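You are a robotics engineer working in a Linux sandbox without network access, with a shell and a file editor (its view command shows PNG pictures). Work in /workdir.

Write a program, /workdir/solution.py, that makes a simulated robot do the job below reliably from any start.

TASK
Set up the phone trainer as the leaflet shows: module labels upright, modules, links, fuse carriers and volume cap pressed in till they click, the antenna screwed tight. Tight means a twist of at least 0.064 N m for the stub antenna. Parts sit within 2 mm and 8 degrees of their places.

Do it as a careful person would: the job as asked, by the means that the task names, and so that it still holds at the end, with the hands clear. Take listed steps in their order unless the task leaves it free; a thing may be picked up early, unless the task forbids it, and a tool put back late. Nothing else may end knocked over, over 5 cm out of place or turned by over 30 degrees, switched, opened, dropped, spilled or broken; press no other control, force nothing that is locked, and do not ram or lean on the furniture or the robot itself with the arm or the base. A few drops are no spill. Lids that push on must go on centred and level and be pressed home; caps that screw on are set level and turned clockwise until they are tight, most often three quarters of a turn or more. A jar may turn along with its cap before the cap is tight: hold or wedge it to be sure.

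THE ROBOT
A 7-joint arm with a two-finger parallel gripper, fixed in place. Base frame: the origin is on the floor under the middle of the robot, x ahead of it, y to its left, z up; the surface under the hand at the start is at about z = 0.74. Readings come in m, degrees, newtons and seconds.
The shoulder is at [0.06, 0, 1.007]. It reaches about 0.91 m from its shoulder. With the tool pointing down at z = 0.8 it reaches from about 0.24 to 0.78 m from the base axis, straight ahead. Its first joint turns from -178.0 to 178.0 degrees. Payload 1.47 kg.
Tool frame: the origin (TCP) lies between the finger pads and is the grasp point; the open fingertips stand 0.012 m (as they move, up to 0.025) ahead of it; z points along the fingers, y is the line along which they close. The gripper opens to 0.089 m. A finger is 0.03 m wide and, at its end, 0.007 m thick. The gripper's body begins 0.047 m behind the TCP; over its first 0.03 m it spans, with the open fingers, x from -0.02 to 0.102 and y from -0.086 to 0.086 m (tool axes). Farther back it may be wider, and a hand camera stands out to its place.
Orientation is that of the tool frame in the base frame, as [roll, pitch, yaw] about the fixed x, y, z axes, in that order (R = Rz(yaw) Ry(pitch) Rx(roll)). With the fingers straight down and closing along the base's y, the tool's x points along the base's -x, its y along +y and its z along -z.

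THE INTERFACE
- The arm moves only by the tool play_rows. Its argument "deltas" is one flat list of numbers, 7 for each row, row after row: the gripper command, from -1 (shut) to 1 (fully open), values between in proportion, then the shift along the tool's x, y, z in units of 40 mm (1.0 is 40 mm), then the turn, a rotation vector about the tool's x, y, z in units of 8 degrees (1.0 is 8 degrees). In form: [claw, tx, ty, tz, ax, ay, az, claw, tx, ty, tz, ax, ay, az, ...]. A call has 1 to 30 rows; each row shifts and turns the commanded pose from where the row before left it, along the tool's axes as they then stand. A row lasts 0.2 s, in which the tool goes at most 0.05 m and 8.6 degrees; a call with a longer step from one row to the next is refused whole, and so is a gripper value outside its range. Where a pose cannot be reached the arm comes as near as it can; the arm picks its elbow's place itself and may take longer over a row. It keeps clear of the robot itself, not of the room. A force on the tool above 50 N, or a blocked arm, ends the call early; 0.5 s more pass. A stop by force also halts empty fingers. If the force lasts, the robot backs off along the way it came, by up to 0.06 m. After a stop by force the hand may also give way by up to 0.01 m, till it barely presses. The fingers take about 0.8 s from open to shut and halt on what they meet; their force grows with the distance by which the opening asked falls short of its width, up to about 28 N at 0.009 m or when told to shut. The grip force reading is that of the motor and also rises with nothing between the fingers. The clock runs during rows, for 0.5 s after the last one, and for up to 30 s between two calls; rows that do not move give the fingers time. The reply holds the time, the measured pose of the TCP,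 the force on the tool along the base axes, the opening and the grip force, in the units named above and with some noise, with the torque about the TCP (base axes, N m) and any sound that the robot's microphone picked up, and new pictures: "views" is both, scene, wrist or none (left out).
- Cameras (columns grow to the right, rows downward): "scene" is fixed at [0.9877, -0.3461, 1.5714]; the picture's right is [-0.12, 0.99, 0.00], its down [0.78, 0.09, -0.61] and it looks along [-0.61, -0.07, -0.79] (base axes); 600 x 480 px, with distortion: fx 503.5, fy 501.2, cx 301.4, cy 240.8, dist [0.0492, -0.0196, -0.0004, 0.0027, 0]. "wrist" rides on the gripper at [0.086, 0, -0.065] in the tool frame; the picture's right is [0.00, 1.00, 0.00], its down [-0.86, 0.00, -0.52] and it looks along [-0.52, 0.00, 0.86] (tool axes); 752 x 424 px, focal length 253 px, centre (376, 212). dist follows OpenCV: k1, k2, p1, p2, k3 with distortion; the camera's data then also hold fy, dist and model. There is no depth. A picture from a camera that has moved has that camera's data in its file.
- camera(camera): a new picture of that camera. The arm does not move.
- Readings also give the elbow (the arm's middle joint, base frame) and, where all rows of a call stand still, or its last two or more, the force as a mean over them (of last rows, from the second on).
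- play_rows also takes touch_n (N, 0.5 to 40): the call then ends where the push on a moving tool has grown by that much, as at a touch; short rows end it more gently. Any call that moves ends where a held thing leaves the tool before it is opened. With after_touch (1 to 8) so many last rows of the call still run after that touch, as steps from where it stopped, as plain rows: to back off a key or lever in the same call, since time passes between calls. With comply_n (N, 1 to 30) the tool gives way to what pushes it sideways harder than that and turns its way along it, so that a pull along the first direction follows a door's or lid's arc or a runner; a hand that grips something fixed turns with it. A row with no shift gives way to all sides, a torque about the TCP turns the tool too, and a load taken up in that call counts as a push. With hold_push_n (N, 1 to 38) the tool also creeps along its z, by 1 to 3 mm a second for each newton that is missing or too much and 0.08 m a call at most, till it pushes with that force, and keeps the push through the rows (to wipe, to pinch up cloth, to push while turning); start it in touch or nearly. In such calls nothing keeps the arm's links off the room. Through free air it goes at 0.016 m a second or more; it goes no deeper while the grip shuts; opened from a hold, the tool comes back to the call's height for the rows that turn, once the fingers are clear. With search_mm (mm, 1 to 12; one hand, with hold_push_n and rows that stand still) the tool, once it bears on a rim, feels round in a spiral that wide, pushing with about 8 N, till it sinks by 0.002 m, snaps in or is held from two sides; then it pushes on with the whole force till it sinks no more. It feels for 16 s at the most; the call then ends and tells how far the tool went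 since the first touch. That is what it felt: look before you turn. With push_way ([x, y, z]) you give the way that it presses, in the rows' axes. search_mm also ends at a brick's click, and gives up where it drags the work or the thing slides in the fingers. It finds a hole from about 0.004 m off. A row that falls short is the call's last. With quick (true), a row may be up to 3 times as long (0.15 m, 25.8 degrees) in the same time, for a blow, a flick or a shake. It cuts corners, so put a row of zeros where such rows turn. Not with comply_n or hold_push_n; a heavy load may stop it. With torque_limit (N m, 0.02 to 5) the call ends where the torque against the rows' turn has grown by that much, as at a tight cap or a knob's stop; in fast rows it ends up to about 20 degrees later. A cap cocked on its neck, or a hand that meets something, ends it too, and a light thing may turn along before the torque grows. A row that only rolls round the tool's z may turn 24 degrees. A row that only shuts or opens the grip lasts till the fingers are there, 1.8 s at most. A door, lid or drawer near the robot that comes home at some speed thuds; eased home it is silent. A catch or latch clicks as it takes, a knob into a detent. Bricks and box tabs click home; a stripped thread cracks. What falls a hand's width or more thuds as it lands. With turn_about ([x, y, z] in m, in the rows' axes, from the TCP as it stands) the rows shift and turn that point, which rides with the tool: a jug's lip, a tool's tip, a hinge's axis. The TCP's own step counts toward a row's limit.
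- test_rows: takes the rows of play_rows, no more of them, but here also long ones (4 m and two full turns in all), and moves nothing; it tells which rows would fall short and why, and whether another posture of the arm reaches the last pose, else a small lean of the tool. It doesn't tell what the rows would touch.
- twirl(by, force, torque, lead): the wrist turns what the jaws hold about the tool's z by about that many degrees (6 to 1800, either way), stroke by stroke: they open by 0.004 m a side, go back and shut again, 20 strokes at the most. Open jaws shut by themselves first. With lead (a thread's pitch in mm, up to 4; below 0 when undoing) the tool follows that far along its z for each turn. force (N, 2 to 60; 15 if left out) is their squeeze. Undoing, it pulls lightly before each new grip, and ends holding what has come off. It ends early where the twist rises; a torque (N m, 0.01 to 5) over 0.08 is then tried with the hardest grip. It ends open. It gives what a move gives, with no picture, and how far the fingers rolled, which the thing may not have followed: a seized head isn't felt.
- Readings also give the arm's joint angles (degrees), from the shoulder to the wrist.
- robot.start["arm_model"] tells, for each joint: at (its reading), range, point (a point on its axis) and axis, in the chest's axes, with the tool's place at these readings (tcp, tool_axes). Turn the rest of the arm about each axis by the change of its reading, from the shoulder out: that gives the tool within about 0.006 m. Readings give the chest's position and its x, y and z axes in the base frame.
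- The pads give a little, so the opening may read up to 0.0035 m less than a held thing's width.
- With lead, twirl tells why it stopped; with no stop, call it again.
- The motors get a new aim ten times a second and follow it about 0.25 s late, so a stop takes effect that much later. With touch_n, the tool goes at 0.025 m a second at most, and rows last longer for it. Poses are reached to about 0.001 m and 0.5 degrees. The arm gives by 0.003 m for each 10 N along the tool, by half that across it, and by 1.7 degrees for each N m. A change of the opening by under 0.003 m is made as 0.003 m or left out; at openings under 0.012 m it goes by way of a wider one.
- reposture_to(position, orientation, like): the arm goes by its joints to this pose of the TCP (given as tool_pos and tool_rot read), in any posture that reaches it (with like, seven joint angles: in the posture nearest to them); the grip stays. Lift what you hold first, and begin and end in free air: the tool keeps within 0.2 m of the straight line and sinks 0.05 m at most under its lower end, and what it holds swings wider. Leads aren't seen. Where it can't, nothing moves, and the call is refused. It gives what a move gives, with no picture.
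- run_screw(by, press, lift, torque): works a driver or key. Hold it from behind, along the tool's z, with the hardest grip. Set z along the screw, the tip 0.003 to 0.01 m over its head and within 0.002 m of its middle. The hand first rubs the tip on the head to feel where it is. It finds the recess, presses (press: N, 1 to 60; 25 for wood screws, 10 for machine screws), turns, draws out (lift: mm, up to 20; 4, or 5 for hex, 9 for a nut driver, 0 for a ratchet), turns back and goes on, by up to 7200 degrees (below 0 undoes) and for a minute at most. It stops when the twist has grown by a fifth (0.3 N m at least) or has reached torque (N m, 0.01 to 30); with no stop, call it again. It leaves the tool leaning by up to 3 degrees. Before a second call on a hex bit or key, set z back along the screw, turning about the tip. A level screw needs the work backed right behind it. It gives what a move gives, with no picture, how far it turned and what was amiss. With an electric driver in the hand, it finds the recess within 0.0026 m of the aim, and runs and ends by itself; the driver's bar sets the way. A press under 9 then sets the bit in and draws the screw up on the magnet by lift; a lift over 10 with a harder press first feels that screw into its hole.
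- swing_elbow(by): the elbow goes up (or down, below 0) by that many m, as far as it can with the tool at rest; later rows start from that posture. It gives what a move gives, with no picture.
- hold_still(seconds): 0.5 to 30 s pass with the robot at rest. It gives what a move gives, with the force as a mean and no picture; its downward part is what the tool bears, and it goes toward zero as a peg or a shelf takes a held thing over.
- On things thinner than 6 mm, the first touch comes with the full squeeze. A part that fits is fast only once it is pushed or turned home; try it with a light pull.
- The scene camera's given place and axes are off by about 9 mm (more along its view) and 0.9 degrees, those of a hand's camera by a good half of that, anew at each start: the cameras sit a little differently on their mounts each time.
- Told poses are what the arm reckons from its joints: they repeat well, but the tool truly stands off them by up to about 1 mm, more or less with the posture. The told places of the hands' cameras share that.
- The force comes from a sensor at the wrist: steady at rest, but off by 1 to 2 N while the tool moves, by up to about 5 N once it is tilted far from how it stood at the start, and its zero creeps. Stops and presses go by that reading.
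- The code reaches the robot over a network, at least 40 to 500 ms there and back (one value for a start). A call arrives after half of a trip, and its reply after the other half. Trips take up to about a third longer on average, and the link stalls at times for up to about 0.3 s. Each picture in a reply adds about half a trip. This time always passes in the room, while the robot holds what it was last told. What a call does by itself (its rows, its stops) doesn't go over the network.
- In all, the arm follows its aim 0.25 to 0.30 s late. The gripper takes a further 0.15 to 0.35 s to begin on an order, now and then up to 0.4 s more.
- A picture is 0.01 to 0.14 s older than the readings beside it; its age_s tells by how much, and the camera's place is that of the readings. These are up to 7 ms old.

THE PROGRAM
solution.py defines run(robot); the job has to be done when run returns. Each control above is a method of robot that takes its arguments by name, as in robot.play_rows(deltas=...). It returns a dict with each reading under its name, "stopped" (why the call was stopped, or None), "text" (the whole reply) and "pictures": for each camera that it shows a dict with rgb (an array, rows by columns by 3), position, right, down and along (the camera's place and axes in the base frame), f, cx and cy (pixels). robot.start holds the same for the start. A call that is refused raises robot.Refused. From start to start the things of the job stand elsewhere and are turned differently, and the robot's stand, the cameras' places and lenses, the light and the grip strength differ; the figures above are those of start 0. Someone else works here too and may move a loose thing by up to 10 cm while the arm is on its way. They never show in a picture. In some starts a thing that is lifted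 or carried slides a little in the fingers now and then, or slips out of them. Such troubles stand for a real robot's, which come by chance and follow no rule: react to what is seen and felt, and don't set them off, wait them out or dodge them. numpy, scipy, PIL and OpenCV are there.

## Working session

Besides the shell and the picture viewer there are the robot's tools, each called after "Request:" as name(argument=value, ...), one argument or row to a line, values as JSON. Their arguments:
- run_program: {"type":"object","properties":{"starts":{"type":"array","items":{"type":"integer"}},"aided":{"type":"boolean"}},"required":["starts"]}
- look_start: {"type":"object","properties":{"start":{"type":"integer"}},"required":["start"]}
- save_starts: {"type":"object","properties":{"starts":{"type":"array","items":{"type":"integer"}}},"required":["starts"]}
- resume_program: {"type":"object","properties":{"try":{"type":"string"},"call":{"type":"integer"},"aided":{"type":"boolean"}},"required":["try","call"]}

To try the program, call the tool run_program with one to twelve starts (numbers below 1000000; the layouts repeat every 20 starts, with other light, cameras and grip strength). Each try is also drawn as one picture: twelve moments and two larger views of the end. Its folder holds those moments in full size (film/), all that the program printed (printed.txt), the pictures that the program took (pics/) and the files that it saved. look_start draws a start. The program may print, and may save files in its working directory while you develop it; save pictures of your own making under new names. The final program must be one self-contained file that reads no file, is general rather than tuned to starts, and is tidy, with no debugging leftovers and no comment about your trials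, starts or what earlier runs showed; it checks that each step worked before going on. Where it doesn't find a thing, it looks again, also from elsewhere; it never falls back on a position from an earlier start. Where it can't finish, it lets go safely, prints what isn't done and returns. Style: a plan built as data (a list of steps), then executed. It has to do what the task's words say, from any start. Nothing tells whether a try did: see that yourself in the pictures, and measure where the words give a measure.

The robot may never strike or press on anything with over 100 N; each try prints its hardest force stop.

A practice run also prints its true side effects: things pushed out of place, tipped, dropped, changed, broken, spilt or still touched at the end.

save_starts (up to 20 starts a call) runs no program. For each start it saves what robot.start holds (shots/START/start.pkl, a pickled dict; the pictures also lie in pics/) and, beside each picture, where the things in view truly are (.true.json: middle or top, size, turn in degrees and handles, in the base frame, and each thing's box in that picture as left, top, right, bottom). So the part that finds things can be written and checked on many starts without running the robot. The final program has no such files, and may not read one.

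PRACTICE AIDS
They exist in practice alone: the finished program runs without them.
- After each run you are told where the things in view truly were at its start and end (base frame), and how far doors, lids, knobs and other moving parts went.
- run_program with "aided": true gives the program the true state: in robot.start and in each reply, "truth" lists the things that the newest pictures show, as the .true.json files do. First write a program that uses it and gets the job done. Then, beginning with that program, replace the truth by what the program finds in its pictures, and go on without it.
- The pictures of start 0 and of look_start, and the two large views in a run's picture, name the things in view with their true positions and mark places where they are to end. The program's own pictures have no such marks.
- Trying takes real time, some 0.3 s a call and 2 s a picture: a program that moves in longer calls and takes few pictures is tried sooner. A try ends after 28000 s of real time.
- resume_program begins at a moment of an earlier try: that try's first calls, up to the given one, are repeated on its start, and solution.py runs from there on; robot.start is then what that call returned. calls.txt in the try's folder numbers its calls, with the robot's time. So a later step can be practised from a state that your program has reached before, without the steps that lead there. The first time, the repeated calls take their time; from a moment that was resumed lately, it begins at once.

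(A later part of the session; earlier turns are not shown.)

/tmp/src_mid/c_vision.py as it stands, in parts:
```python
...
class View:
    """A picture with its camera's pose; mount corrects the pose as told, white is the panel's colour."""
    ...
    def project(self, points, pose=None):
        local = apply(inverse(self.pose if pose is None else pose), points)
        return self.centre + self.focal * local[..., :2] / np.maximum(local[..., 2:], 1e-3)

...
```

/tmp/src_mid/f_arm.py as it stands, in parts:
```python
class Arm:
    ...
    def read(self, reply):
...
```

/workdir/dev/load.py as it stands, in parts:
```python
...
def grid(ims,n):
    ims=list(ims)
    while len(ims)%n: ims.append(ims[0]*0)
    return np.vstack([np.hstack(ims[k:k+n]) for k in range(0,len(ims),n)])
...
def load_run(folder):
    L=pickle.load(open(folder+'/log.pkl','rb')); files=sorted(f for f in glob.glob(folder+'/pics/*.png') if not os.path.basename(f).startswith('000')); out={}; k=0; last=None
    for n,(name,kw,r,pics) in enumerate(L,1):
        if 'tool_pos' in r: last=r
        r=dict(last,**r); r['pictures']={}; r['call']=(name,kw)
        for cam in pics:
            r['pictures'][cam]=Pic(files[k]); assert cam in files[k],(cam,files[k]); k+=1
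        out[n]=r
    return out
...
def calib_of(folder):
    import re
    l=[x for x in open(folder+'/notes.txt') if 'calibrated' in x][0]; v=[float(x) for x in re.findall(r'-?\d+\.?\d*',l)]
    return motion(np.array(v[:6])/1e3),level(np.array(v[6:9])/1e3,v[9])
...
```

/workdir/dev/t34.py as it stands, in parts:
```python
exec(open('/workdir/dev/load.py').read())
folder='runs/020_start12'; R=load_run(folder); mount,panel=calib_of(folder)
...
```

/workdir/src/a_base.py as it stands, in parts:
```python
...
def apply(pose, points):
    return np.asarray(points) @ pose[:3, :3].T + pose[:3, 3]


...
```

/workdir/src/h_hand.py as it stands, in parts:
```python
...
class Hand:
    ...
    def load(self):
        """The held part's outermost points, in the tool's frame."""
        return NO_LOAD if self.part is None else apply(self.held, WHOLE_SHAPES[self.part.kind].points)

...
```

View /workdir/dev/a.png

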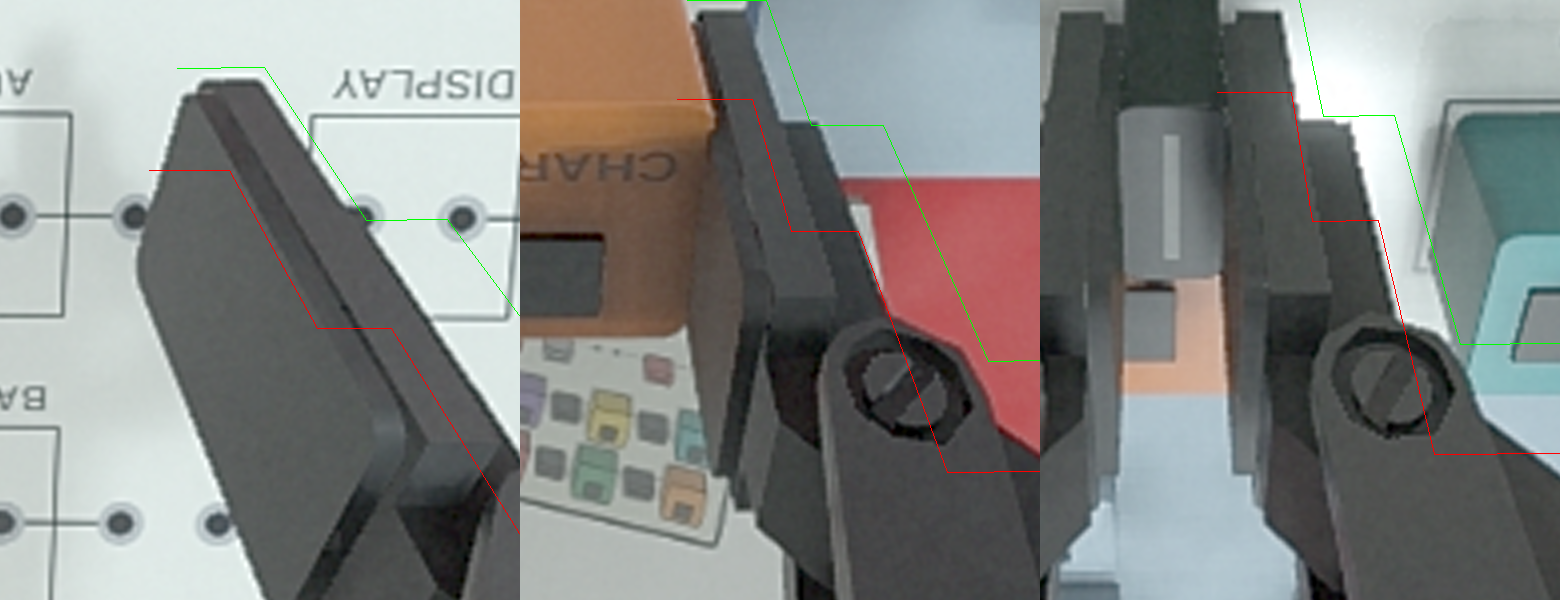

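```bash
cd /workdir && cat > dev/v4.py <<'EOF'
# v4.py folder:call:u:v ...  crops round a panel place
exec(open('/workdir/dev/load.py').read())
ims=[]; C={}
for a in sys.argv[1:]:
    folder,n,u,v=a.split(':'); folder='runs/'+folder; n=int(n)
    if folder not in C: C[folder]=load_run(folder),calib_of(folder)
    R,(mount,panel)=C[folder]
    while 'wrist' not in R[n]['pictures']: n+=1
    r=R[n]; w=View(r['pictures']['wrist'],mount); px=w.project(apply(panel,(float(u)/1e3,float(v)/1e3,0))); z=2; h=80
    M=np.array([[z,0,-z*(px[0]-h)],[0,z,-z*(px[1]-h)]],float)
    im=cv2.warpAffine(np.ascontiguousarray(r['pictures']['wrist']['rgb'][:,:,::-1]),M,(2*h*z,)*2,flags=cv2.INTER_CUBIC)
    cv2.putText(im,str(n),(5,20),0,.6,(0,0,255),2); ims.append(im)
cv2.imwrite('dev/a.png',grid(ims,min(4,len(ims))))
EOF
python dev/v4.py 021_start12:624:115:5 021_start14:564:125:-5 021_start14:1563:410:75 021_start14:3783:410:75; sed -n '/^#1556 /,/^#1600 /p' runs/021_start14/notes.txt | grep -E "patch|fallen" | awk '{$1=$1};1' | cut -c1-90 | head -8;  sed -n '/^#618 /,/^#660 /p' runs/021_start12/notes.txt | grep -E "patch|fallen" | awk '{$1=$1};1'| cut -c1-90 | head -8
```

```text
. patch 0.4211223295521517 [427.7 62.57 -7. ]
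. fallen 0.31613039051184505 0.3255253325606237 [435.93 74.46 -22. ]
. patch 0.018444547084766116 [365.2 129.96 -7. ]
. fallen 0.1730303910501403 0.21423112761361426 [355.13 147.84 -22. ]
. patch -0.035492844057765816 [432.07 129.37 -7. ]
. fallen 0.1197308931175978 0.1569140105887349 [434.32 149.32 -22. ]
. patch 0.14778572399294398 [442.26 81.12 -7. ]
. fallen 0.2725698278564201 0.33319954564369086 [439.08 69.71 -22. ]
. patch 0.27824995736115166 [ 69.51 110.47 -7. ]
. fallen 0.22487475982369345 0.38457518330742435 [ 83.8 100.5 5. ]
. patch 0.2418259007940679 [189.17 121.17 -7. ]
. fallen 0.49735660468657056 0.3136837969108277 [165.54 89.05 23. ]
. patch 0.1956884816484083 [166.04 23.44 -7. ]
. fallen 0.3565225859919649 0.3628114295243898 [158.98 25.65 5. ]
. patch 0.025544395453737545 [-113.9 31.52 -7. ]
. fallen 0.3313647010613364 0.566463528514283 [-102.14 33.19 5. ]
```

View /workdir/dev/a.png

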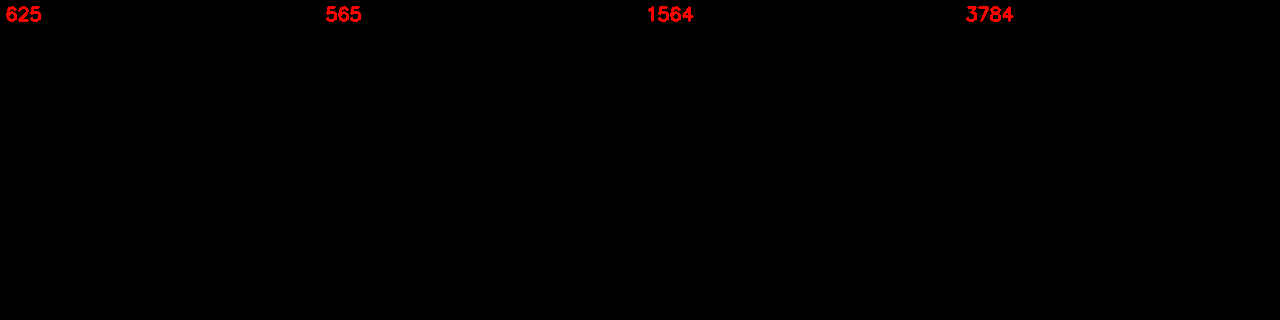

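```bash
cd /workdir && wc -l src/*.py && cat src/a_base.py src/b_shapes.py
```

```text
  144 src/a_base.py
  178 src/b_shapes.py
  245 src/c_vision.py
  134 src/d_parts.py
  121 src/d_tumbled.py
   83 src/e_chain.py
  116 src/f_arm.py
  221 src/g_bench.py
  143 src/h_hand.py
  121 src/i_righter.py
  282 src/j_fitter.py
   74 src/z_dev.py
 1862 total
"""Sets up the phone trainer as its leaflet shows.

PLAN lists the leaflet's steps. The program finds the panel and the leaflet,
calibrates the hand camera on the panel's sockets, and then takes each step:
it finds the part, grips it, measures it in the fingers, sets it on its place
and presses it till it clicks, or screws it tight.

Poses are 4 x 4 matrices; lengths are in metres. The panel's frame lies in the
middle of its face, x along the rows and y toward the heading. A part's frame
lies in the middle of its body's underside, x along its pins and z up.
"""
import itertools
from collections import namedtuple

import cv2
import numpy as np
from scipy.optimize import least_squares
from scipy.spatial import ConvexHull
from scipy.spatial.transform import Rotation

# ---------------------------------------------------------------- the job

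# number: the leaflet's; place: on the panel's face; finish: how the part is made fast.
Step = namedtuple("Step", "number kind colour place finish", defaults=["press"])

ROWS = (0.062, 0.0, -0.064)
MODULE_COLUMNS = (-0.126, -0.042, 0.042, 0.126)
LINK_COLUMNS = (-0.084, 0.0, 0.084)
FRONT_ROW = {"FUSE 1": -0.126, "KEY": -0.076, "FAULT": -0.026, "FUSE 2": 0.024, "BOOT": 0.074}
VOLUME_SHAFT = (0.130, -0.064)
ANTENNA_STUD = (0.146, 0.096)

PLAN = [
    Step(2, "module", "orange", (MODULE_COLUMNS[0], ROWS[0])),
    Step(2, "module", "green", (MODULE_COLUMNS[1], ROWS[0])),
    Step(2, "module", "red", (MODULE_COLUMNS[2], ROWS[0])),
    Step(2, "module", "blue", (MODULE_COLUMNS[3], ROWS[0])),
    Step(3, "module", "teal", (MODULE_COLUMNS[0], ROWS[1])),
    Step(3, "module", "yellow", (MODULE_COLUMNS[1], ROWS[1])),
    Step(3, "module", "purple", (MODULE_COLUMNS[2], ROWS[1])),
    Step(3, "module", "white", (MODULE_COLUMNS[3], ROWS[1])),
    *(Step(4, "link", "black", (x, y)) for y in ROWS[:2] for x in LINK_COLUMNS),
    Step(5, "link", "red", (FRONT_ROW["KEY"], ROWS[2])),
    Step(5, "link", "red", (FRONT_ROW["BOOT"], ROWS[2])),
    Step(6, "fuse carrier", "grey", (FRONT_ROW["FUSE 1"], ROWS[2])),
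    Step(6, "fuse carrier", "grey", (FRONT_ROW["FUSE 2"], ROWS[2])),
    Step(7, "volume cap", "black", VOLUME_SHAFT),
    Step(7, "antenna", "black", ANTENNA_STUD, "screw"),
]

PIN_OFFSET = 0.0095
PIN_LENGTH = 0.011
PANEL_FACE = (0.330, 0.226)
PANEL_HEIGHT = 0.029
LEAFLET_FACE = (0.420, 0.301)
LEAFLET_LEAN = 30.5
MAX_OPENING = 0.089
PANEL_TINT = np.array([1.0, 0.99, 0.92])
TINT_GAIN = 4
TABLE_HEIGHT = 0.745
CLEARANCE = 0.007
LEAST_ROOM, FAIR_ROOM, AMPLE_ROOM = 0.016, 0.022, 0.055
LIGHT_PUSH, GRIP_PUSH, FIRM_PUSH = 9, 17, 40
TIGHT_TWIST, AIMED_TWIST = 0.064, 0.1
EMPTY_WIDTH = 0.006
ATTEMPTS = 8
SOCKETS = np.array([
    (x + side * PIN_OFFSET, y, 0.0)
    for y, columns in zip(ROWS, (MODULE_COLUMNS + LINK_COLUMNS,) * 2 + (FRONT_ROW.values(),))
    for x in columns for side in (-1, 1)])

UP = np.array([0.0, 0.0, 1.0])


class Trouble(Exception):
    """Something did not go as planned; the step may be tried again."""


# ---------------------------------------------------------------- poses

def pose_of(rotation=np.eye(3), position=(0, 0, 0)):
    pose = np.eye(4)
    pose[:3, :3], pose[:3, 3] = rotation, position
    return pose


def shift(x, y, z):
    return pose_of(position=(x, y, z))


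def turn(axis, degrees):
    return pose_of(Rotation.from_euler(axis, degrees, degrees=True).as_matrix())


def motion(six):
    """The pose for a shift and a rotation vector."""
    return pose_of(cv2.Rodrigues(np.asarray(six[3:6], float))[0], six[:3])


def six_of(pose):
    return np.r_[pose[:3, 3], Rotation.from_matrix(pose[:3, :3]).as_rotvec()]


def inverse(pose):
    return pose_of(pose[:3, :3].T, -pose[:3, :3].T @ pose[:3, 3])


def apply(pose, points):
    return np.asarray(points) @ pose[:3, :3].T + pose[:3, 3]


def raised(pose, height):
    return shift(0, 0, height) @ pose


def level(position, yaw):
    return shift(*position) @ turn("z", yaw)


def yaw_of(pose):
    return np.degrees(np.arctan2(pose[1, 0], pose[0, 0]))


def tilt_of(pose):
    return np.degrees(np.arccos(np.clip(pose[2, 2], -1, 1)))


def distance(a, b):
    return np.linalg.norm(a[:3, 3] - b[:3, 3])


def angle(a, b):
    return np.degrees(np.linalg.norm(six_of(inverse(a) @ b)[3:]))


def between(a, b, share):
    rotation = a[:3, :3] @ motion(six_of(inverse(a) @ b) * share)[:3, :3]
    return pose_of(rotation, a[:3, 3] + share * (b[:3, 3] - a[:3, 3]))


def unit(vectors):
    return vectors / np.maximum(np.linalg.norm(vectors, axis=-1, keepdims=True), 1e-12)


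# ---------------------------------------------------------------- shapes

def outline(length, width, radius, z, x=0.0, y=0.0, spacing=0.0015):
    """Points round a rounded rectangle, counter-clockwise."""
    points = []
    half = np.array([length / 2 - radius, width / 2 - radius])
    corners = half * [(1, 1), (-1, 1), (-1, -1), (1, -1), (1, 1)]
    for k in range(4):
        arc = (k + np.linspace(0, 1, 9 if half.max() < 1e-6 else 3)) * np.pi / 2
        rim = radius * np.c_[np.cos(arc), np.sin(arc)]
        points.extend(corners[k] + rim[:-1])
        count = int(np.ceil(np.linalg.norm(corners[k + 1] - corners[k]) / spacing - 1e-6))
        points.extend(np.linspace(corners[k], corners[k + 1], count, endpoint=False) + rim[-1])
    points = np.array(points) + (x, y)
    return np.c_[points, np.full(len(points), z)]


def circle(radius, z, x=0.0):
    return outline(2 * radius, 2 * radius, radius, z, x)


def polygon(corners, sign):
    """Straight edges (start, end, sign) through corners, counter-clockwise; the sign is as for a Shape's marks."""
    return [(start, end, sign) for start, end in zip(corners, np.roll(corners, -1, 0))]


def sides(length, width, sign, y=0.0):
    return polygon(np.array([(1, 1), (-1, 1), (-1, -1), (1, -1)]) * (length / 2, width / 2) + (0, y), sign)


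def octagon(radius, sign):
    angles = np.radians(np.arange(0, 360, 45))
    return polygon(1.07 * radius * np.c_[np.cos(angles), np.sin(angles)], sign)


class Hull:
    """A convex body, as the planes that bound it."""

    def __init__(self, points):
        self.points = np.asarray(points, float)
        self.planes = np.unique(ConvexHull(self.points).equations.round(6), axis=0)

    def gap(self, points):
        """About how far points lie outside; below 0 they are inside."""
        return (points @ self.planes[:, :3].T + self.planes[:, 3]).max(-1)

    def hides(self, points, eye):
        """Whether the body stands between each point and the eye."""
        outside = points @ self.planes[:, :3].T + self.planes[:, 3] + 0.0002
        rate = (eye - points) @ self.planes[:, :3].T
        crossing = -outside / np.where(np.abs(rate) < 1e-12, 1e-12, rate)
        enters = np.where(rate < 0, crossing, 0.0).max(1)
        leaves = np.where(rate >= 0, crossing, 1.0).min(1)
        return np.maximum(enters, 0) < leaves


def box(xs, ys, zs):
    return Hull(list(itertools.product(xs, ys, zs)))


class Shape:
    """A thing as upright solids (lower rim, upper rim), marks on its top and pins below.

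    A mark is an outline, how high it stands on that, and a sign: 1 where it is
    brighter than what lies round it, -1 where it is darker.
    """

    def __init__(self, solids, marks=(), pins=()):
        self.solids, self.marks, self.pins = solids, marks, pins
        self.hulls = [Hull(np.vstack(rims)) for rims in solids]
        self.points = np.vstack([np.zeros((0, 3)), *itertools.chain(*solids, *pins)])

    def edges(self, eye):
        """Points on the edges seen from an eye, with their tangents, their signs and a number for each side."""
        found = []

        def add(points, tangents, sign=0):
            side = 4 * len(found) + np.round(np.arctan2(tangents[:, 1], tangents[:, 0]) / (np.pi / 2)) % 4
            found.append(np.c_[points, tangents, np.full(len(points), sign), side])

        def add_ring(ring, seen, sign=0):
            following = np.roll(ring, -1, 0)
            add((ring + following)[seen] / 2, unit(following - ring)[seen], sign)

        for number, (lower, upper) in enumerate([*self.solids, *self.pins]):
            outward = np.cross(np.roll(lower, -1, 0) - lower, upper - lower)
            facing = np.sum(outward * (eye - lower), 1) > 0
            if number < len(self.solids):
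                add_ring(upper, facing | (eye[2] > upper[0, 2]))
                add_ring(lower, facing | (eye[2] < lower[0, 2]))
            for k in np.flatnonzero(facing != np.roll(facing, 1)):
                count = max(int(np.linalg.norm(upper[k] - lower[k]) / 0.002), 1)
                add(np.linspace(lower[k], upper[k], count + 2)[1:-1], np.tile(unit(upper[k] - lower[k]), (count, 1)))
        for ring, height, sign in self.marks:
            facing = np.sum(np.cross(np.roll(ring, -1, 0) - ring, UP) * (eye - ring), 1) > 0
            if eye[2] > ring[0, 2]:
                add_ring(ring, facing, sign)
                add_ring(ring + height * UP, ~facing, sign)
        found = np.vstack(found) if found else np.zeros((0, 8))
        for hull in self.hulls:
            found = found[~hull.hides(found[:, :3], eye)]
        return found[:, :3], found[:, 3:6], found[:, 6], found[:, 7].astype(int)


def prism(length, width, radius, top):
    return outline(length, width, radius, 0.0), outline(length, width, radius, top)


# top: the height of its top face; foot: how far it reaches below its underside;
# lead: how far it still has to go down when it first meets its place;
# seat: how high its underside ends over the panel; sides: its sizes along x and y;
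# depth: how far the fingers may reach below its top; repeat: the turn after
# which it looks the same, 0 if it is round; tilts: the angles at which it lies
# when it has tipped over; pattern: the edges on its top.
Kind = namedtuple("Kind", "shape top foot lead seat sides depth repeat tilts pattern")

PLUG = prism(0.027, 0.012, 0.0025, 0.021)
KINDS = {
    "module": Kind(
        Shape([prism(0.036, 0.036, 0.003, 0.023)], [(outline(0.016, 0.013, 0.0002, 0.023, y=0.006), 0.001, -1)]),
        0.023, PIN_LENGTH, PIN_LENGTH, 0.0, (0.036, 0.036), 0.019, 360, (33, 90),
        sides(0.036, 0.036, 0) + sides(0.016, 0.013, -1, y=0.006)),
    "link": Kind(
        Shape([PLUG], [(outline(0.019, 0.0022, 0.0002, 0.021), 0.0007, 1)]),
        0.021, PIN_LENGTH, PIN_LENGTH, 0.0, (0.027, 0.012), 0.016, 180, (90,),
        sides(0.027, 0.012, 0) + sides(0.022, 0.003, 1)[::2]),
    "fuse carrier": Kind(
        Shape([PLUG]), 0.021, PIN_LENGTH, PIN_LENGTH, 0.0, (0.027, 0.012), 0.016, 180, (90,), sides(0.027, 0.012, 0)),
    "volume cap": Kind(
        Shape([(circle(0.011, 0.0), circle(0.0106, 0.0133))], [(circle(0.0083, 0.0135), 0.0003, 1)]),
        0.0137, 0.0, 0.01, 0.001, (0.022, 0.022), 0.010, 0, (91.5,), octagon(0.0083, 1) + octagon(0.011, 0)),
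    "antenna": Kind(
        Shape([(circle(0.0081, 0.0), circle(0.0078, 0.0098)), (circle(0.007, 0.0098), circle(0.0042, 0.0505))]),
        0.0505, 0.0, 0.0044, 0.0026, (0.0115, 0.0115), 0.0205, 0, (94.5,), None),
}

PINS = [(circle(0.0016, -PIN_LENGTH, x), circle(0.0021, 0.0, x)) for x in (-PIN_OFFSET, PIN_OFFSET)]
WHOLE_SHAPES = {kind: Shape(model.shape.solids, model.shape.marks, PINS if model.foot else ())
                for kind, model in KINDS.items()}
PANEL = Shape([], [(outline(*PANEL_FACE, 0.001, 0.0, spacing=0.005), 0.0, 1)])
LEAFLET = Shape([], [(outline(*LEAFLET_FACE, 0.001, 0.0, spacing=0.01), 0.0, 1)])
PANEL_BODY = box((-0.168, 0.168), (-0.116, 0.116), (-PANEL_HEIGHT, 0))
LEAFLET_BODY = box((-0.21, 0.21), (-0.15, 0.15), (-0.002, 0))
PANEL_RIM = np.vstack([outline(0.336, 0.232, 0.003, 0.0, spacing=0.004),
                       *(circle(0.004, 0.009) + (*place, 0) for place in (VOLUME_SHAFT, ANTENNA_STUD))])
NEST_BODIES = {kind: Hull(np.vstack(prism(0.031, min(model.sides[1], 0.03), 0.001, 0.0105)) - model.foot * UP)
               for kind, model in KINDS.items() if model.foot}


def fingertip(opening):
    """How far the fingertips stand ahead of the TCP."""
    return 0.025 - 0.013 * (opening / MAX_OPENING) ** 2.4


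def finger_boxes(opening):
    """The fingers as boxes (xs, ys, zs) in the tool's frame, from their tips to their roots."""
    half, tip = opening / 2, fingertip(opening)
    return np.array([((-0.015, 0.015), sorted((side * half, side * (half + thick))), (tip - back, tip - front))
                     for thick, front, back in ((0.009, 0.0, 0.02), (0.016, 0.02, 0.045), (0.04, 0.045, 0.075))
                     for side in (-1, 1)])


def hand_boxes(opening):
    """The fingers, the wrist, the gripper's body and its camera."""
    return np.array([*finger_boxes(opening), ((-0.05, 0.05), (-0.05, 0.05), (-0.2, -0.09)),
                     ((-0.02, 0.076), (-0.086, 0.086), (-0.09, -0.047)),
                     ((0.076, 0.102), (-0.086, 0.086), (-0.09, -0.07))])


def corners_of(boxes):
    return np.array([corner for limits in boxes for corner in itertools.product(*limits)])


def box_gap(points, limits):
    """How far the nearest of some points is from a box."""
    return np.linalg.norm(points - np.clip(points, limits[:, 0], limits[:, 1]), axis=1).min()
```

```bash
cd /workdir && cat src/c_vision.py src/d_parts.py
```

```text
# ---------------------------------------------------------------- pictures

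NO_SOCKETS = (np.zeros((0, 3)), np.zeros((0, 2)))


class View:
    """A picture with its camera's pose; mount corrects the pose as told, white is the panel's colour."""

    def __init__(self, picture, mount=np.eye(4), white=np.full(3, 200.0)):
        axes = np.c_[picture["right"], picture["down"], picture["along"]]
        self.told = pose_of(Rotation.from_matrix(axes).as_matrix(), picture["position"])
        self.pose = self.told @ mount
        self.focal = np.array([picture["f"], picture.get("fy", picture["f"])])
        self.centre = np.array([picture["cx"], picture["cy"]]) - 0.5
        rgb = np.ascontiguousarray(picture["rgb"])
        if picture.get("dist") is not None:
            matrix = np.diag([*self.focal, 1.0])
            matrix[:2, 2] = self.centre
            rgb = cv2.undistort(rgb, matrix, np.asarray(picture["dist"], float))
        self.rgb = cv2.GaussianBlur(rgb.astype(np.float32), (0, 0), 0.6)
        self.white, self.blockers = white, []

    @property
    def eye(self):
        return self.pose[:3, 3]

    def project(self, points, pose=None):
        local = apply(inverse(self.pose if pose is None else pose), points)
        return self.centre + self.focal * local[..., :2] / np.maximum(local[..., 2:], 1e-3)

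    def on_plane(self, pixels, z):
        """Where the rays through pixels meet a level plane."""
        flat = (np.asarray(pixels, float) - self.centre) / self.focal
        rays = np.concatenate([flat, np.ones_like(flat[..., :1])], -1) @ self.pose[:3, :3].T
        return self.eye + rays * (z - self.eye[2]) / np.minimum(rays[..., 2:], -1e-3)

    def holds(self, pixels, border=2):
        size = np.array(self.rgb.shape[1::-1])
        return np.all((pixels >= border) & (pixels <= size - 1 - border), -1)

    def sees(self, points):
        """Whether points lie in the picture and behind none of the known things."""
        seen = self.holds(self.project(points))
        for hull, pose in self.blockers:
            local = inverse(pose)
            seen &= ~hull.hides(apply(local, points), apply(local, self.eye))
        return seen

    def colours(self, pixels):
        pixels = np.asarray(pixels, np.float32)
        grid = pixels if pixels.ndim == 3 else pixels[None]
        values = cv2.remap(self.rgb, grid[..., 0], grid[..., 1], cv2.INTER_LINEAR,
                           borderMode=cv2.BORDER_REPLICATE)
        return values if pixels.ndim == 3 else values[0]

    def tones(self, points):
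        """The colours of those of the points that are in sight, as shares of white."""
        points = points[self.sees(points)]
        return self.colours(self.project(points)) / self.white if len(points) else points

    def plan_view(self, frame, xs, ys):
        """The picture laid onto a frame's plane, and where it has content."""
        pixels = self.project(apply(frame, np.dstack([*np.meshgrid(xs, ys), np.zeros((len(ys), len(xs)))])))
        return self.colours(pixels), self.holds(pixels)


def peak_offset(before, at, after):
    return 0.5 * (before - after) / np.minimum(before - 2 * at + after, -1e-9)


# A shape's edge points, the pixels at which a view shows them, the edges' normals
# there, how clear they are, and shares that give each side of the shape the same say.
Match = namedtuple("Match", "view points pixels normals weights shares")


def match_edges(view, shape, pose, reach):
    """Looks across each of a shape's edges for the picture's edge; None if hardly an edge is in sight."""
    edges = shape.edges(apply(inverse(pose), view.eye))
    seen = view.sees(apply(pose, edges[0]))
    if seen.sum() < 6:
        return None
    points, tangents, signs, numbers = (values[seen] for values in edges)
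    pixels = view.project(apply(pose, points))
    along = unit(view.project(apply(pose, points + 0.0005 * tangents)) - pixels)
    normals = np.c_[along[:, 1], -along[:, 0]]
    steps = np.arange(-reach - 1.5, reach + 1.6, 0.5)
    across = pixels[:, None] + steps[:, None] * normals[:, None]
    profile = sum(view.colours(across + side * along[:, None]) for side in (-1, 0, 1)) / 3
    change = (profile[:, 4:] - profile[:, :-4]) / (profile[:, 4:] + profile[:, :-4] + 80).mean(2, keepdims=True)
    tint = np.minimum(TINT_GAIN * change.std(2), 0.08)
    strength = np.where(signs[:, None] == 0, np.sqrt((change ** 2).mean(2) + tint ** 2), signs[:, None] * change.mean(2))
    steps = steps[3:-3]
    inner = strength[:, 1:-1]
    peaks = (inner >= strength[:, :-2]) & (inner > strength[:, 2:])
    merit = peaks * np.sqrt(np.maximum(inner, 0)) * np.exp(-0.5 * (steps / reach) ** 2)
    best, rows = merit.argmax(1), np.arange(len(points))
    around = [strength[rows, best + k] for k in range(3)]
    offsets = steps[best] + 0.5 * np.clip(peak_offset(*around), -1, 1)
    weights = np.clip((around[1] - 0.012) / 0.05, 0, 1) * peaks[rows, best]
    shares = 1 / np.maximum(np.bincount(numbers)[numbers], 5)
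    return Match(view, points, pixels + offsets[:, None] * normals, normals, weights, shares)


def fit_shape(views, shape, pose, spread, reaches=(5, 3, 2, 1.5, 1.5), frame=None, anchors=NO_SOCKETS):
    """Moves a shape's pose till its edges lie on those in some pictures.

    spread tells how far it may be off: three shifts and three turns (degrees)
    along the axes of frame. anchors are points of the shape with the pixels at
    which the first view saw them. Gives the pose and the share of its edges that fit.
    """
    pivot = pose_of((pose if frame is None else frame)[:3, :3], pose[:3, 3])
    rest = inverse(pivot) @ pose
    scale = np.r_[spread[:3], np.radians(spread[3:])]
    state, support, count = np.zeros(6), 0.0, 2 * len(anchors[0])
    fixed = Match(views[0], *(np.repeat(values, 2, 0) for values in anchors), np.tile(np.eye(2), (count // 2, 1)),
                  np.full(count, 8.0), np.zeros(count))

    def placed(values):
        return pivot @ motion(values * scale) @ rest

    def misses(values):
        pose = placed(values)
        return np.concatenate([np.sum((match.view.project(apply(pose, match.points)) - match.pixels) * match.normals, 1)
                               for match in matches])

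    for reach in reaches:
        matches = [fixed, *filter(None, (match_edges(view, shape, placed(state), reach) for view in views))]
        weights = np.concatenate([match.weights for match in matches])
        shares = np.concatenate([match.shares for match in matches])
        miss = misses(state)
        slopes = np.stack([(misses(state + 0.01 * step) - miss) / 0.01 for step in np.eye(6)], 1)
        change = np.zeros(6)
        for width in (0.6 * reach, 0.35 * reach, 0.3 * reach):
            trust = weights / (1 + ((miss + slopes @ change) / width) ** 2) ** 2
            change = np.linalg.solve(slopes.T @ (trust[:, None] * slopes) + np.eye(6),
                                     -slopes.T @ (trust * miss) - state)
        state += change
        fits = np.minimum(1.5 * weights, 1) / (1 + (miss + slopes @ change) ** 4)
        support = np.average(fits, weights=shares) if shares.any() else 0.0
    return placed(state), support


def best_fit(view, shape, poses, spread, frame=None):
    """The best of the fits that begin at several poses."""
    return max((fit_shape([view], shape, pose, spread, (3.5, 2, 1.5), frame) for pose in poses), key=lambda fit: fit[1])


def edge_field(rgb):
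    """A picture's slopes of brightness, and the tensor (xx, xy, yy) that tells which way its edges face."""
    gy, gx = np.gradient(cv2.GaussianBlur(np.log(rgb + 40), (0, 0), 0.8), axis=(0, 1))
    pale = gx[..., :2].mean(2), gy[..., :2].mean(2)
    gx, gy = (slope + (TINT_GAIN - 1) * (slope - slope.mean(2, keepdims=True)) for slope in (gx, gy))
    energy = (gx ** 2 + gy ** 2).mean(2) + 0.02 ** 2
    return pale, [(a * b).mean(2) / energy for a, b in ((gx, gx), (gx, gy), (gy, gy))]


def scan(view, frame, spans, cell, pattern, yaws):
    """Slides and turns a pattern of straight edges over a frame's plane.

    Gives the places where all of the edges show, as (merit, pose), best first.
    """
    margin = int(max(np.hypot(*end) for edge in pattern for end in edge[:2]) / cell) + 2
    columns, rows = (int(span / cell) for span in spans)
    rgb, inside = view.plan_view(frame, *(np.arange(-n - margin, n + margin + 1) * cell for n in (columns, rows)))
    (pale_x, pale_y), (xx, xy, yy) = edge_field(rgb)
    merits = []
    for yaw in yaws:
        rotation, total = turn("z", yaw)[:2, :2], 0.0
        for start, end, sign in pattern:
            ny, nx = (float(value) for value in rotation @ unit(end - start) * (1, -1))
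            if sign:
                rise = np.maximum(sign * (nx * pale_x + ny * pale_y), 0)
                response = rise ** 2 / (pale_x ** 2 + pale_y ** 2 + 0.02 ** 2)
            else:
                response = nx * nx * xx + 2 * nx * ny * xy + ny * ny * yy
            response = np.where(inside, response, np.float32(0.3))
            count = int(np.clip(np.linalg.norm(end - start) / cell / 2, 2, 12))
            spots = np.round(np.linspace(start, end, count + 2)[1:-1] @ rotation.T / cell).astype(int) + margin
            seen = sum(response[y:y + 2 * rows + 1, x:x + 2 * columns + 1] for x, y in spots) / count
            total = total + np.log(0.1 + 0.9 * seen)
        merits.append(np.exp(total / len(pattern)))
    best, turned = np.max(merits, 0), np.argmax(merits, 0)
    peaks = np.argwhere((best == cv2.dilate(best, np.ones((margin, margin)))) & (best > 0.45))
    return sorted(((best[y, x], frame @ level(((x - columns) * cell, (y - rows) * cell, 0), yaws[turned[y, x]]))
                   for y, x in peaks), key=lambda found: -found[0])


# ---------------------------------------------------------------- the panel

def find_panel(view, around, span, heights):
    """The panel's pose in a picture, but for a half turn, or None."""
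    found = [place for height in heights for place in
             scan(view, shift(*around[:2], height), (span, span), 0.004, sides(*PANEL_FACE, 1), range(0, 180, 3))]
    merit, pose = max(found, key=lambda place: place[0], default=(0, None))
    if merit < 0.6:
        return None
    pose, support = fit_shape([view], PANEL, pose, (0.01, 0.01, 0.005, 0.3, 0.3, 3), (6, 4, 2, 1.5))
    return level(pose[:3, 3], yaw_of(pose)) if support > 0.5 else None


def find_sockets(view, panel, reach):
    """The free sockets that show: their points and pixels. Together they may lie up to reach off their places."""
    cell, half, near = 0.0004, 15, 8
    slack = int(reach / cell) + near
    radius = np.hypot(*np.meshgrid(*[np.arange(-half, half + 1) * cell] * 2))
    pattern = cv2.GaussianBlur(np.digitize(radius, (0.0024, 0.0043)).astype(np.float32) ** 0.75, (0, 0), 1.2)
    steps = np.arange(-half - slack, half + slack + 1) * cell
    sockets, merits = SOCKETS[view.sees(apply(panel, SOCKETS))], []
    votes = np.zeros((2 * slack + 1,) * 2)
    for socket in sockets:
        rgb, inside = view.plan_view(panel @ shift(*socket), steps, steps)
        whole = cv2.erode(inside.astype(np.uint8), np.ones_like(pattern, np.uint8))[half:-half, half:-half]
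        merits.append(cv2.matchTemplate(rgb.mean(2), pattern, cv2.TM_CCOEFF_NORMED) * whole)
        votes += cv2.GaussianBlur(np.maximum(merits[-1] - 0.8, 0), (0, 0), 4)
    votes = votes[near:-near, near:-near]
    top, left = np.unravel_index(votes.argmax(), votes.shape)
    points, pixels = [], []
    for socket, merit in zip(sockets, merits):
        merit = merit[top:top + 2 * near + 1, left:left + 2 * near + 1]
        row, column = np.unravel_index(merit.argmax(), merit.shape)
        if 0 < row < 2 * near and 0 < column < 2 * near and merit[row, column] > 0.87 and merit.all():
            dx = left + column - slack + peak_offset(*merit[row, column - 1:column + 2])
            dy = top + row - slack + peak_offset(*merit[row - 1:row + 2, column])
            points.append(socket)
            pixels.append(view.project(apply(panel, socket + (dx * cell, dy * cell, 0))))
    return np.reshape(points, (-1, 3)), np.reshape(pixels, (-1, 2))


def calibrate(views, sightings, panel):
    """The hand camera's true place on its mount and the panel's pose, from sockets seen in several views."""
    def unpack(values):
        return motion(values[:6]), level(panel[:3, 3] + values[6:9], yaw_of(panel) + np.degrees(values[9]))

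    def misses(values):
        mount, place = unpack(values)
        slack = values[10:].reshape(-1, 6)
        seen = [view.project(apply(place, points), view.told @ mount @ motion(off)) - pixels
                for view, (points, pixels), off in zip(views, sightings, slack)]
        return np.r_[np.vstack(seen).ravel() / 0.15, values[:3] / 0.005,
                     (slack / np.repeat([0.0003, 0.001], 3)).ravel()]

    result = least_squares(misses, np.zeros(10 + 6 * len(views)), loss="soft_l1", x_scale=0.001)
    return (*unpack(result.x), np.median(np.abs(result.fun)) * 0.15)


def find_leaflet(view, panel):
    """The pose of the leaflet's face, which leans back behind the panel, or None."""
    found = []
    for away in np.arange(0.1, 0.27, 0.008):
        for yaw in range(-12, 13, 3):
            foot = panel @ level((0, away, -PANEL_HEIGHT), yaw)
            face = foot @ turn("x", 90 - LEAFLET_LEAN) @ shift(0, LEAFLET_FACE[1] / 2, 0)
            found += scan(view, face, (0.12, 0), 0.004, sides(*LEAFLET_FACE, 1), [0])
    if not found:
        return None
    face = max(found, key=lambda place: place[0])[1]
    face, support = fit_shape([view], LEAFLET, face, (0.01, 0.01, 0.001, 0.5, 0.2, 2), (4, 3, 2), frame=panel)
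    return face if support > 0.4 else None


# ---------------------------------------------------------------- the parts

HUES = {"red": 357, "orange": 20, "yellow": 46, "green": 148, "teal": 182, "blue": 217, "purple": 260}


class Part:
    """A part with its pose, how well that fitted the picture, and whether it leans on something."""

    def __init__(self, kind, colour, pose, support=1.0, propped=False):
        self.kind, self.colour, self.pose, self.support = kind, colour, pose, support
        self.propped, self.seen_close = propped, False

    @property
    def trust(self):
        """Which of two sightings to believe: a close one first, and a marked part before the plain fuse carrier."""
        return self.support + self.seen_close - 0.15 * (self.colour == "grey")

    @property
    def plausible(self):
        return self.support > (0.62 if self.model.repeat else 0.5)

    @property
    def model(self):
        return KINDS[self.kind]

    @property
    def middle(self):
        return apply(self.pose, self.model.top / 2 * UP)

    @property
    def points(self):
        return apply(self.pose, WHOLE_SHAPES[self.kind].points)

    def blockers(self):
        return [(hull, self.pose) for hull in self.model.shape.hulls]


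def colour_of(view, model, pose):
    """The name of a part's colour; None if it is only a shade of what lies round it."""
    lower, upper = model.shape.solids[-1]
    outward = unit(np.cross(np.roll(lower, -1, 0) - lower, upper - lower))
    facing = np.sum(outward * unit(apply(inverse(pose), view.eye) - lower), 1) > 0.25
    walls = view.tones(apply(pose, np.vstack([(lower + share * (upper - lower))[facing] for share in (0.3, 0.5, 0.7)])))
    top = view.tones(apply(pose, upper * (0.78, 0.78, 1)))
    around = view.colours(view.project(apply(pose, circle(0.032, -model.foot)))) / view.white
    if len(top) < 10:
        return None
    light = np.percentile(around.mean(1), 70)
    medians = np.float32([[np.median(tones, 0) for tones in (top, around)]])
    (hue, tint, bright), (_, backdrop, _) = cv2.cvtColor(medians, cv2.COLOR_RGB2HSV)[0]
    if tint > 0.28 and tint * bright > 0.15 * light:
        return min(HUES, key=lambda name: abs((HUES[name] - hue + 180) % 360 - 180))
    if model is KINDS["module"]:
        return "white" if bright > 0.8 * light else None
    shade = np.median(walls) if len(walls) >= 12 else bright / 2
    if not model.repeat or shade * bright < 0.24 * light ** 2:
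        return "black"
    return "grey" if tint < np.clip(backdrop - 0.03, 0.05, 0.11) else None


def brass_spots(view, frame, spans):
    """Places in a plane where a patch of brass about as big as the antenna's nut shows."""
    cell = 0.001
    xs, ys = (np.arange(-span, span, cell) for span in spans)
    rgb, inside = view.plan_view(frame, xs, ys)
    hue, saturation, value = cv2.split(cv2.cvtColor(np.float32(rgb / view.white), cv2.COLOR_RGB2HSV))
    brass = inside & (hue > 28) & (hue < 70) & (saturation > 0.3) & (saturation * value > 0.08)
    joined = cv2.morphologyEx(brass.astype(np.uint8), cv2.MORPH_CLOSE, np.ones((9, 9)))
    stats = cv2.connectedComponentsWithStats(joined)[2][1:]
    return [frame @ shift(xs[0] + (x + width / 2) * cell, ys[0] + (y + height / 2) * cell, 0)
            for x, y, width, height, area in stats if area > 15 and 10 < max(width, height) < 32]


def stands_dark(view, pose):
    """Whether the picture is dark all along the antenna's rod."""
    rod = view.tones(apply(pose, np.linspace(0.018, 0.046, 8)[:, None] * UP))
    return len(rod) > 4 and np.median(rod) < 0.3


def fit_standing(view, model, pose):
    starts = [pose @ shift(x, 0, 0) for x in ((0, -0.002, 0.002, -0.004, 0.004) if model.repeat == 180 else (0,))]
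    return best_fit(view, model.shape, starts, (0.003, 0.003, 0.0004, 0.7, 0.7, 4 if model.repeat else 0.01))


def settle(view, kind, pose):
    """A standing part, fitted to the picture from a near pose; None if it is not there."""
    model = KINDS[kind]
    pose, support = fit_standing(view, model, pose)
    colour = colour_of(view, model, pose) if support > 0.4 else None
    if colour is None or kind == "antenna" and not stands_dark(view, pose):
        return None
    if model.repeat == 180 and (kind == "link") == (colour == "grey"):
        kind = "fuse carrier" if colour == "grey" else "link"
        pose, support = fit_shape([view], KINDS[kind].shape, pose, (0.001, 0.001, 0.0004, 0.7, 0.7, 2), (1.5, 1.5))
    return Part(kind, colour if model.repeat else "black", pose, support)


def find_parts(view, ground, spans, kinds=KINDS):
    """The parts that stand on a frame's plane, within spans of its origin."""
    parts, known = [], list(view.blockers)
    for kind in kinds:
        model = KINDS[kind]
        if model.pattern is None:
            groups = [[raised(spot @ shift(x, y, 0), -0.005) for x in (-0.005, 0, 0.005) for y in (-0.005, 0, 0.005)]
                      for spot in brass_spots(view, raised(ground, 0.005), spans)]
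        else:
            yaws = range(-model.repeat // 2, model.repeat // 2, 6) if model.repeat else [0]
            found = scan(view, raised(ground, model.foot + model.top), spans, 0.001, model.pattern, yaws)
            groups = [[raised(top, -model.top)] for merit, top in found if merit > 0.68]
        for group in groups:
            fits = [settle(view, kind, pose) for pose in group if view.sees(apply(pose, [model.top * UP]))[0]]
            fits = [part for part in fits if part]
            if fits:
                parts.append(max(fits, key=lambda part: part.support))
                view.blockers = view.blockers + parts[-1].blockers()
    view.blockers = known
    return parts
```

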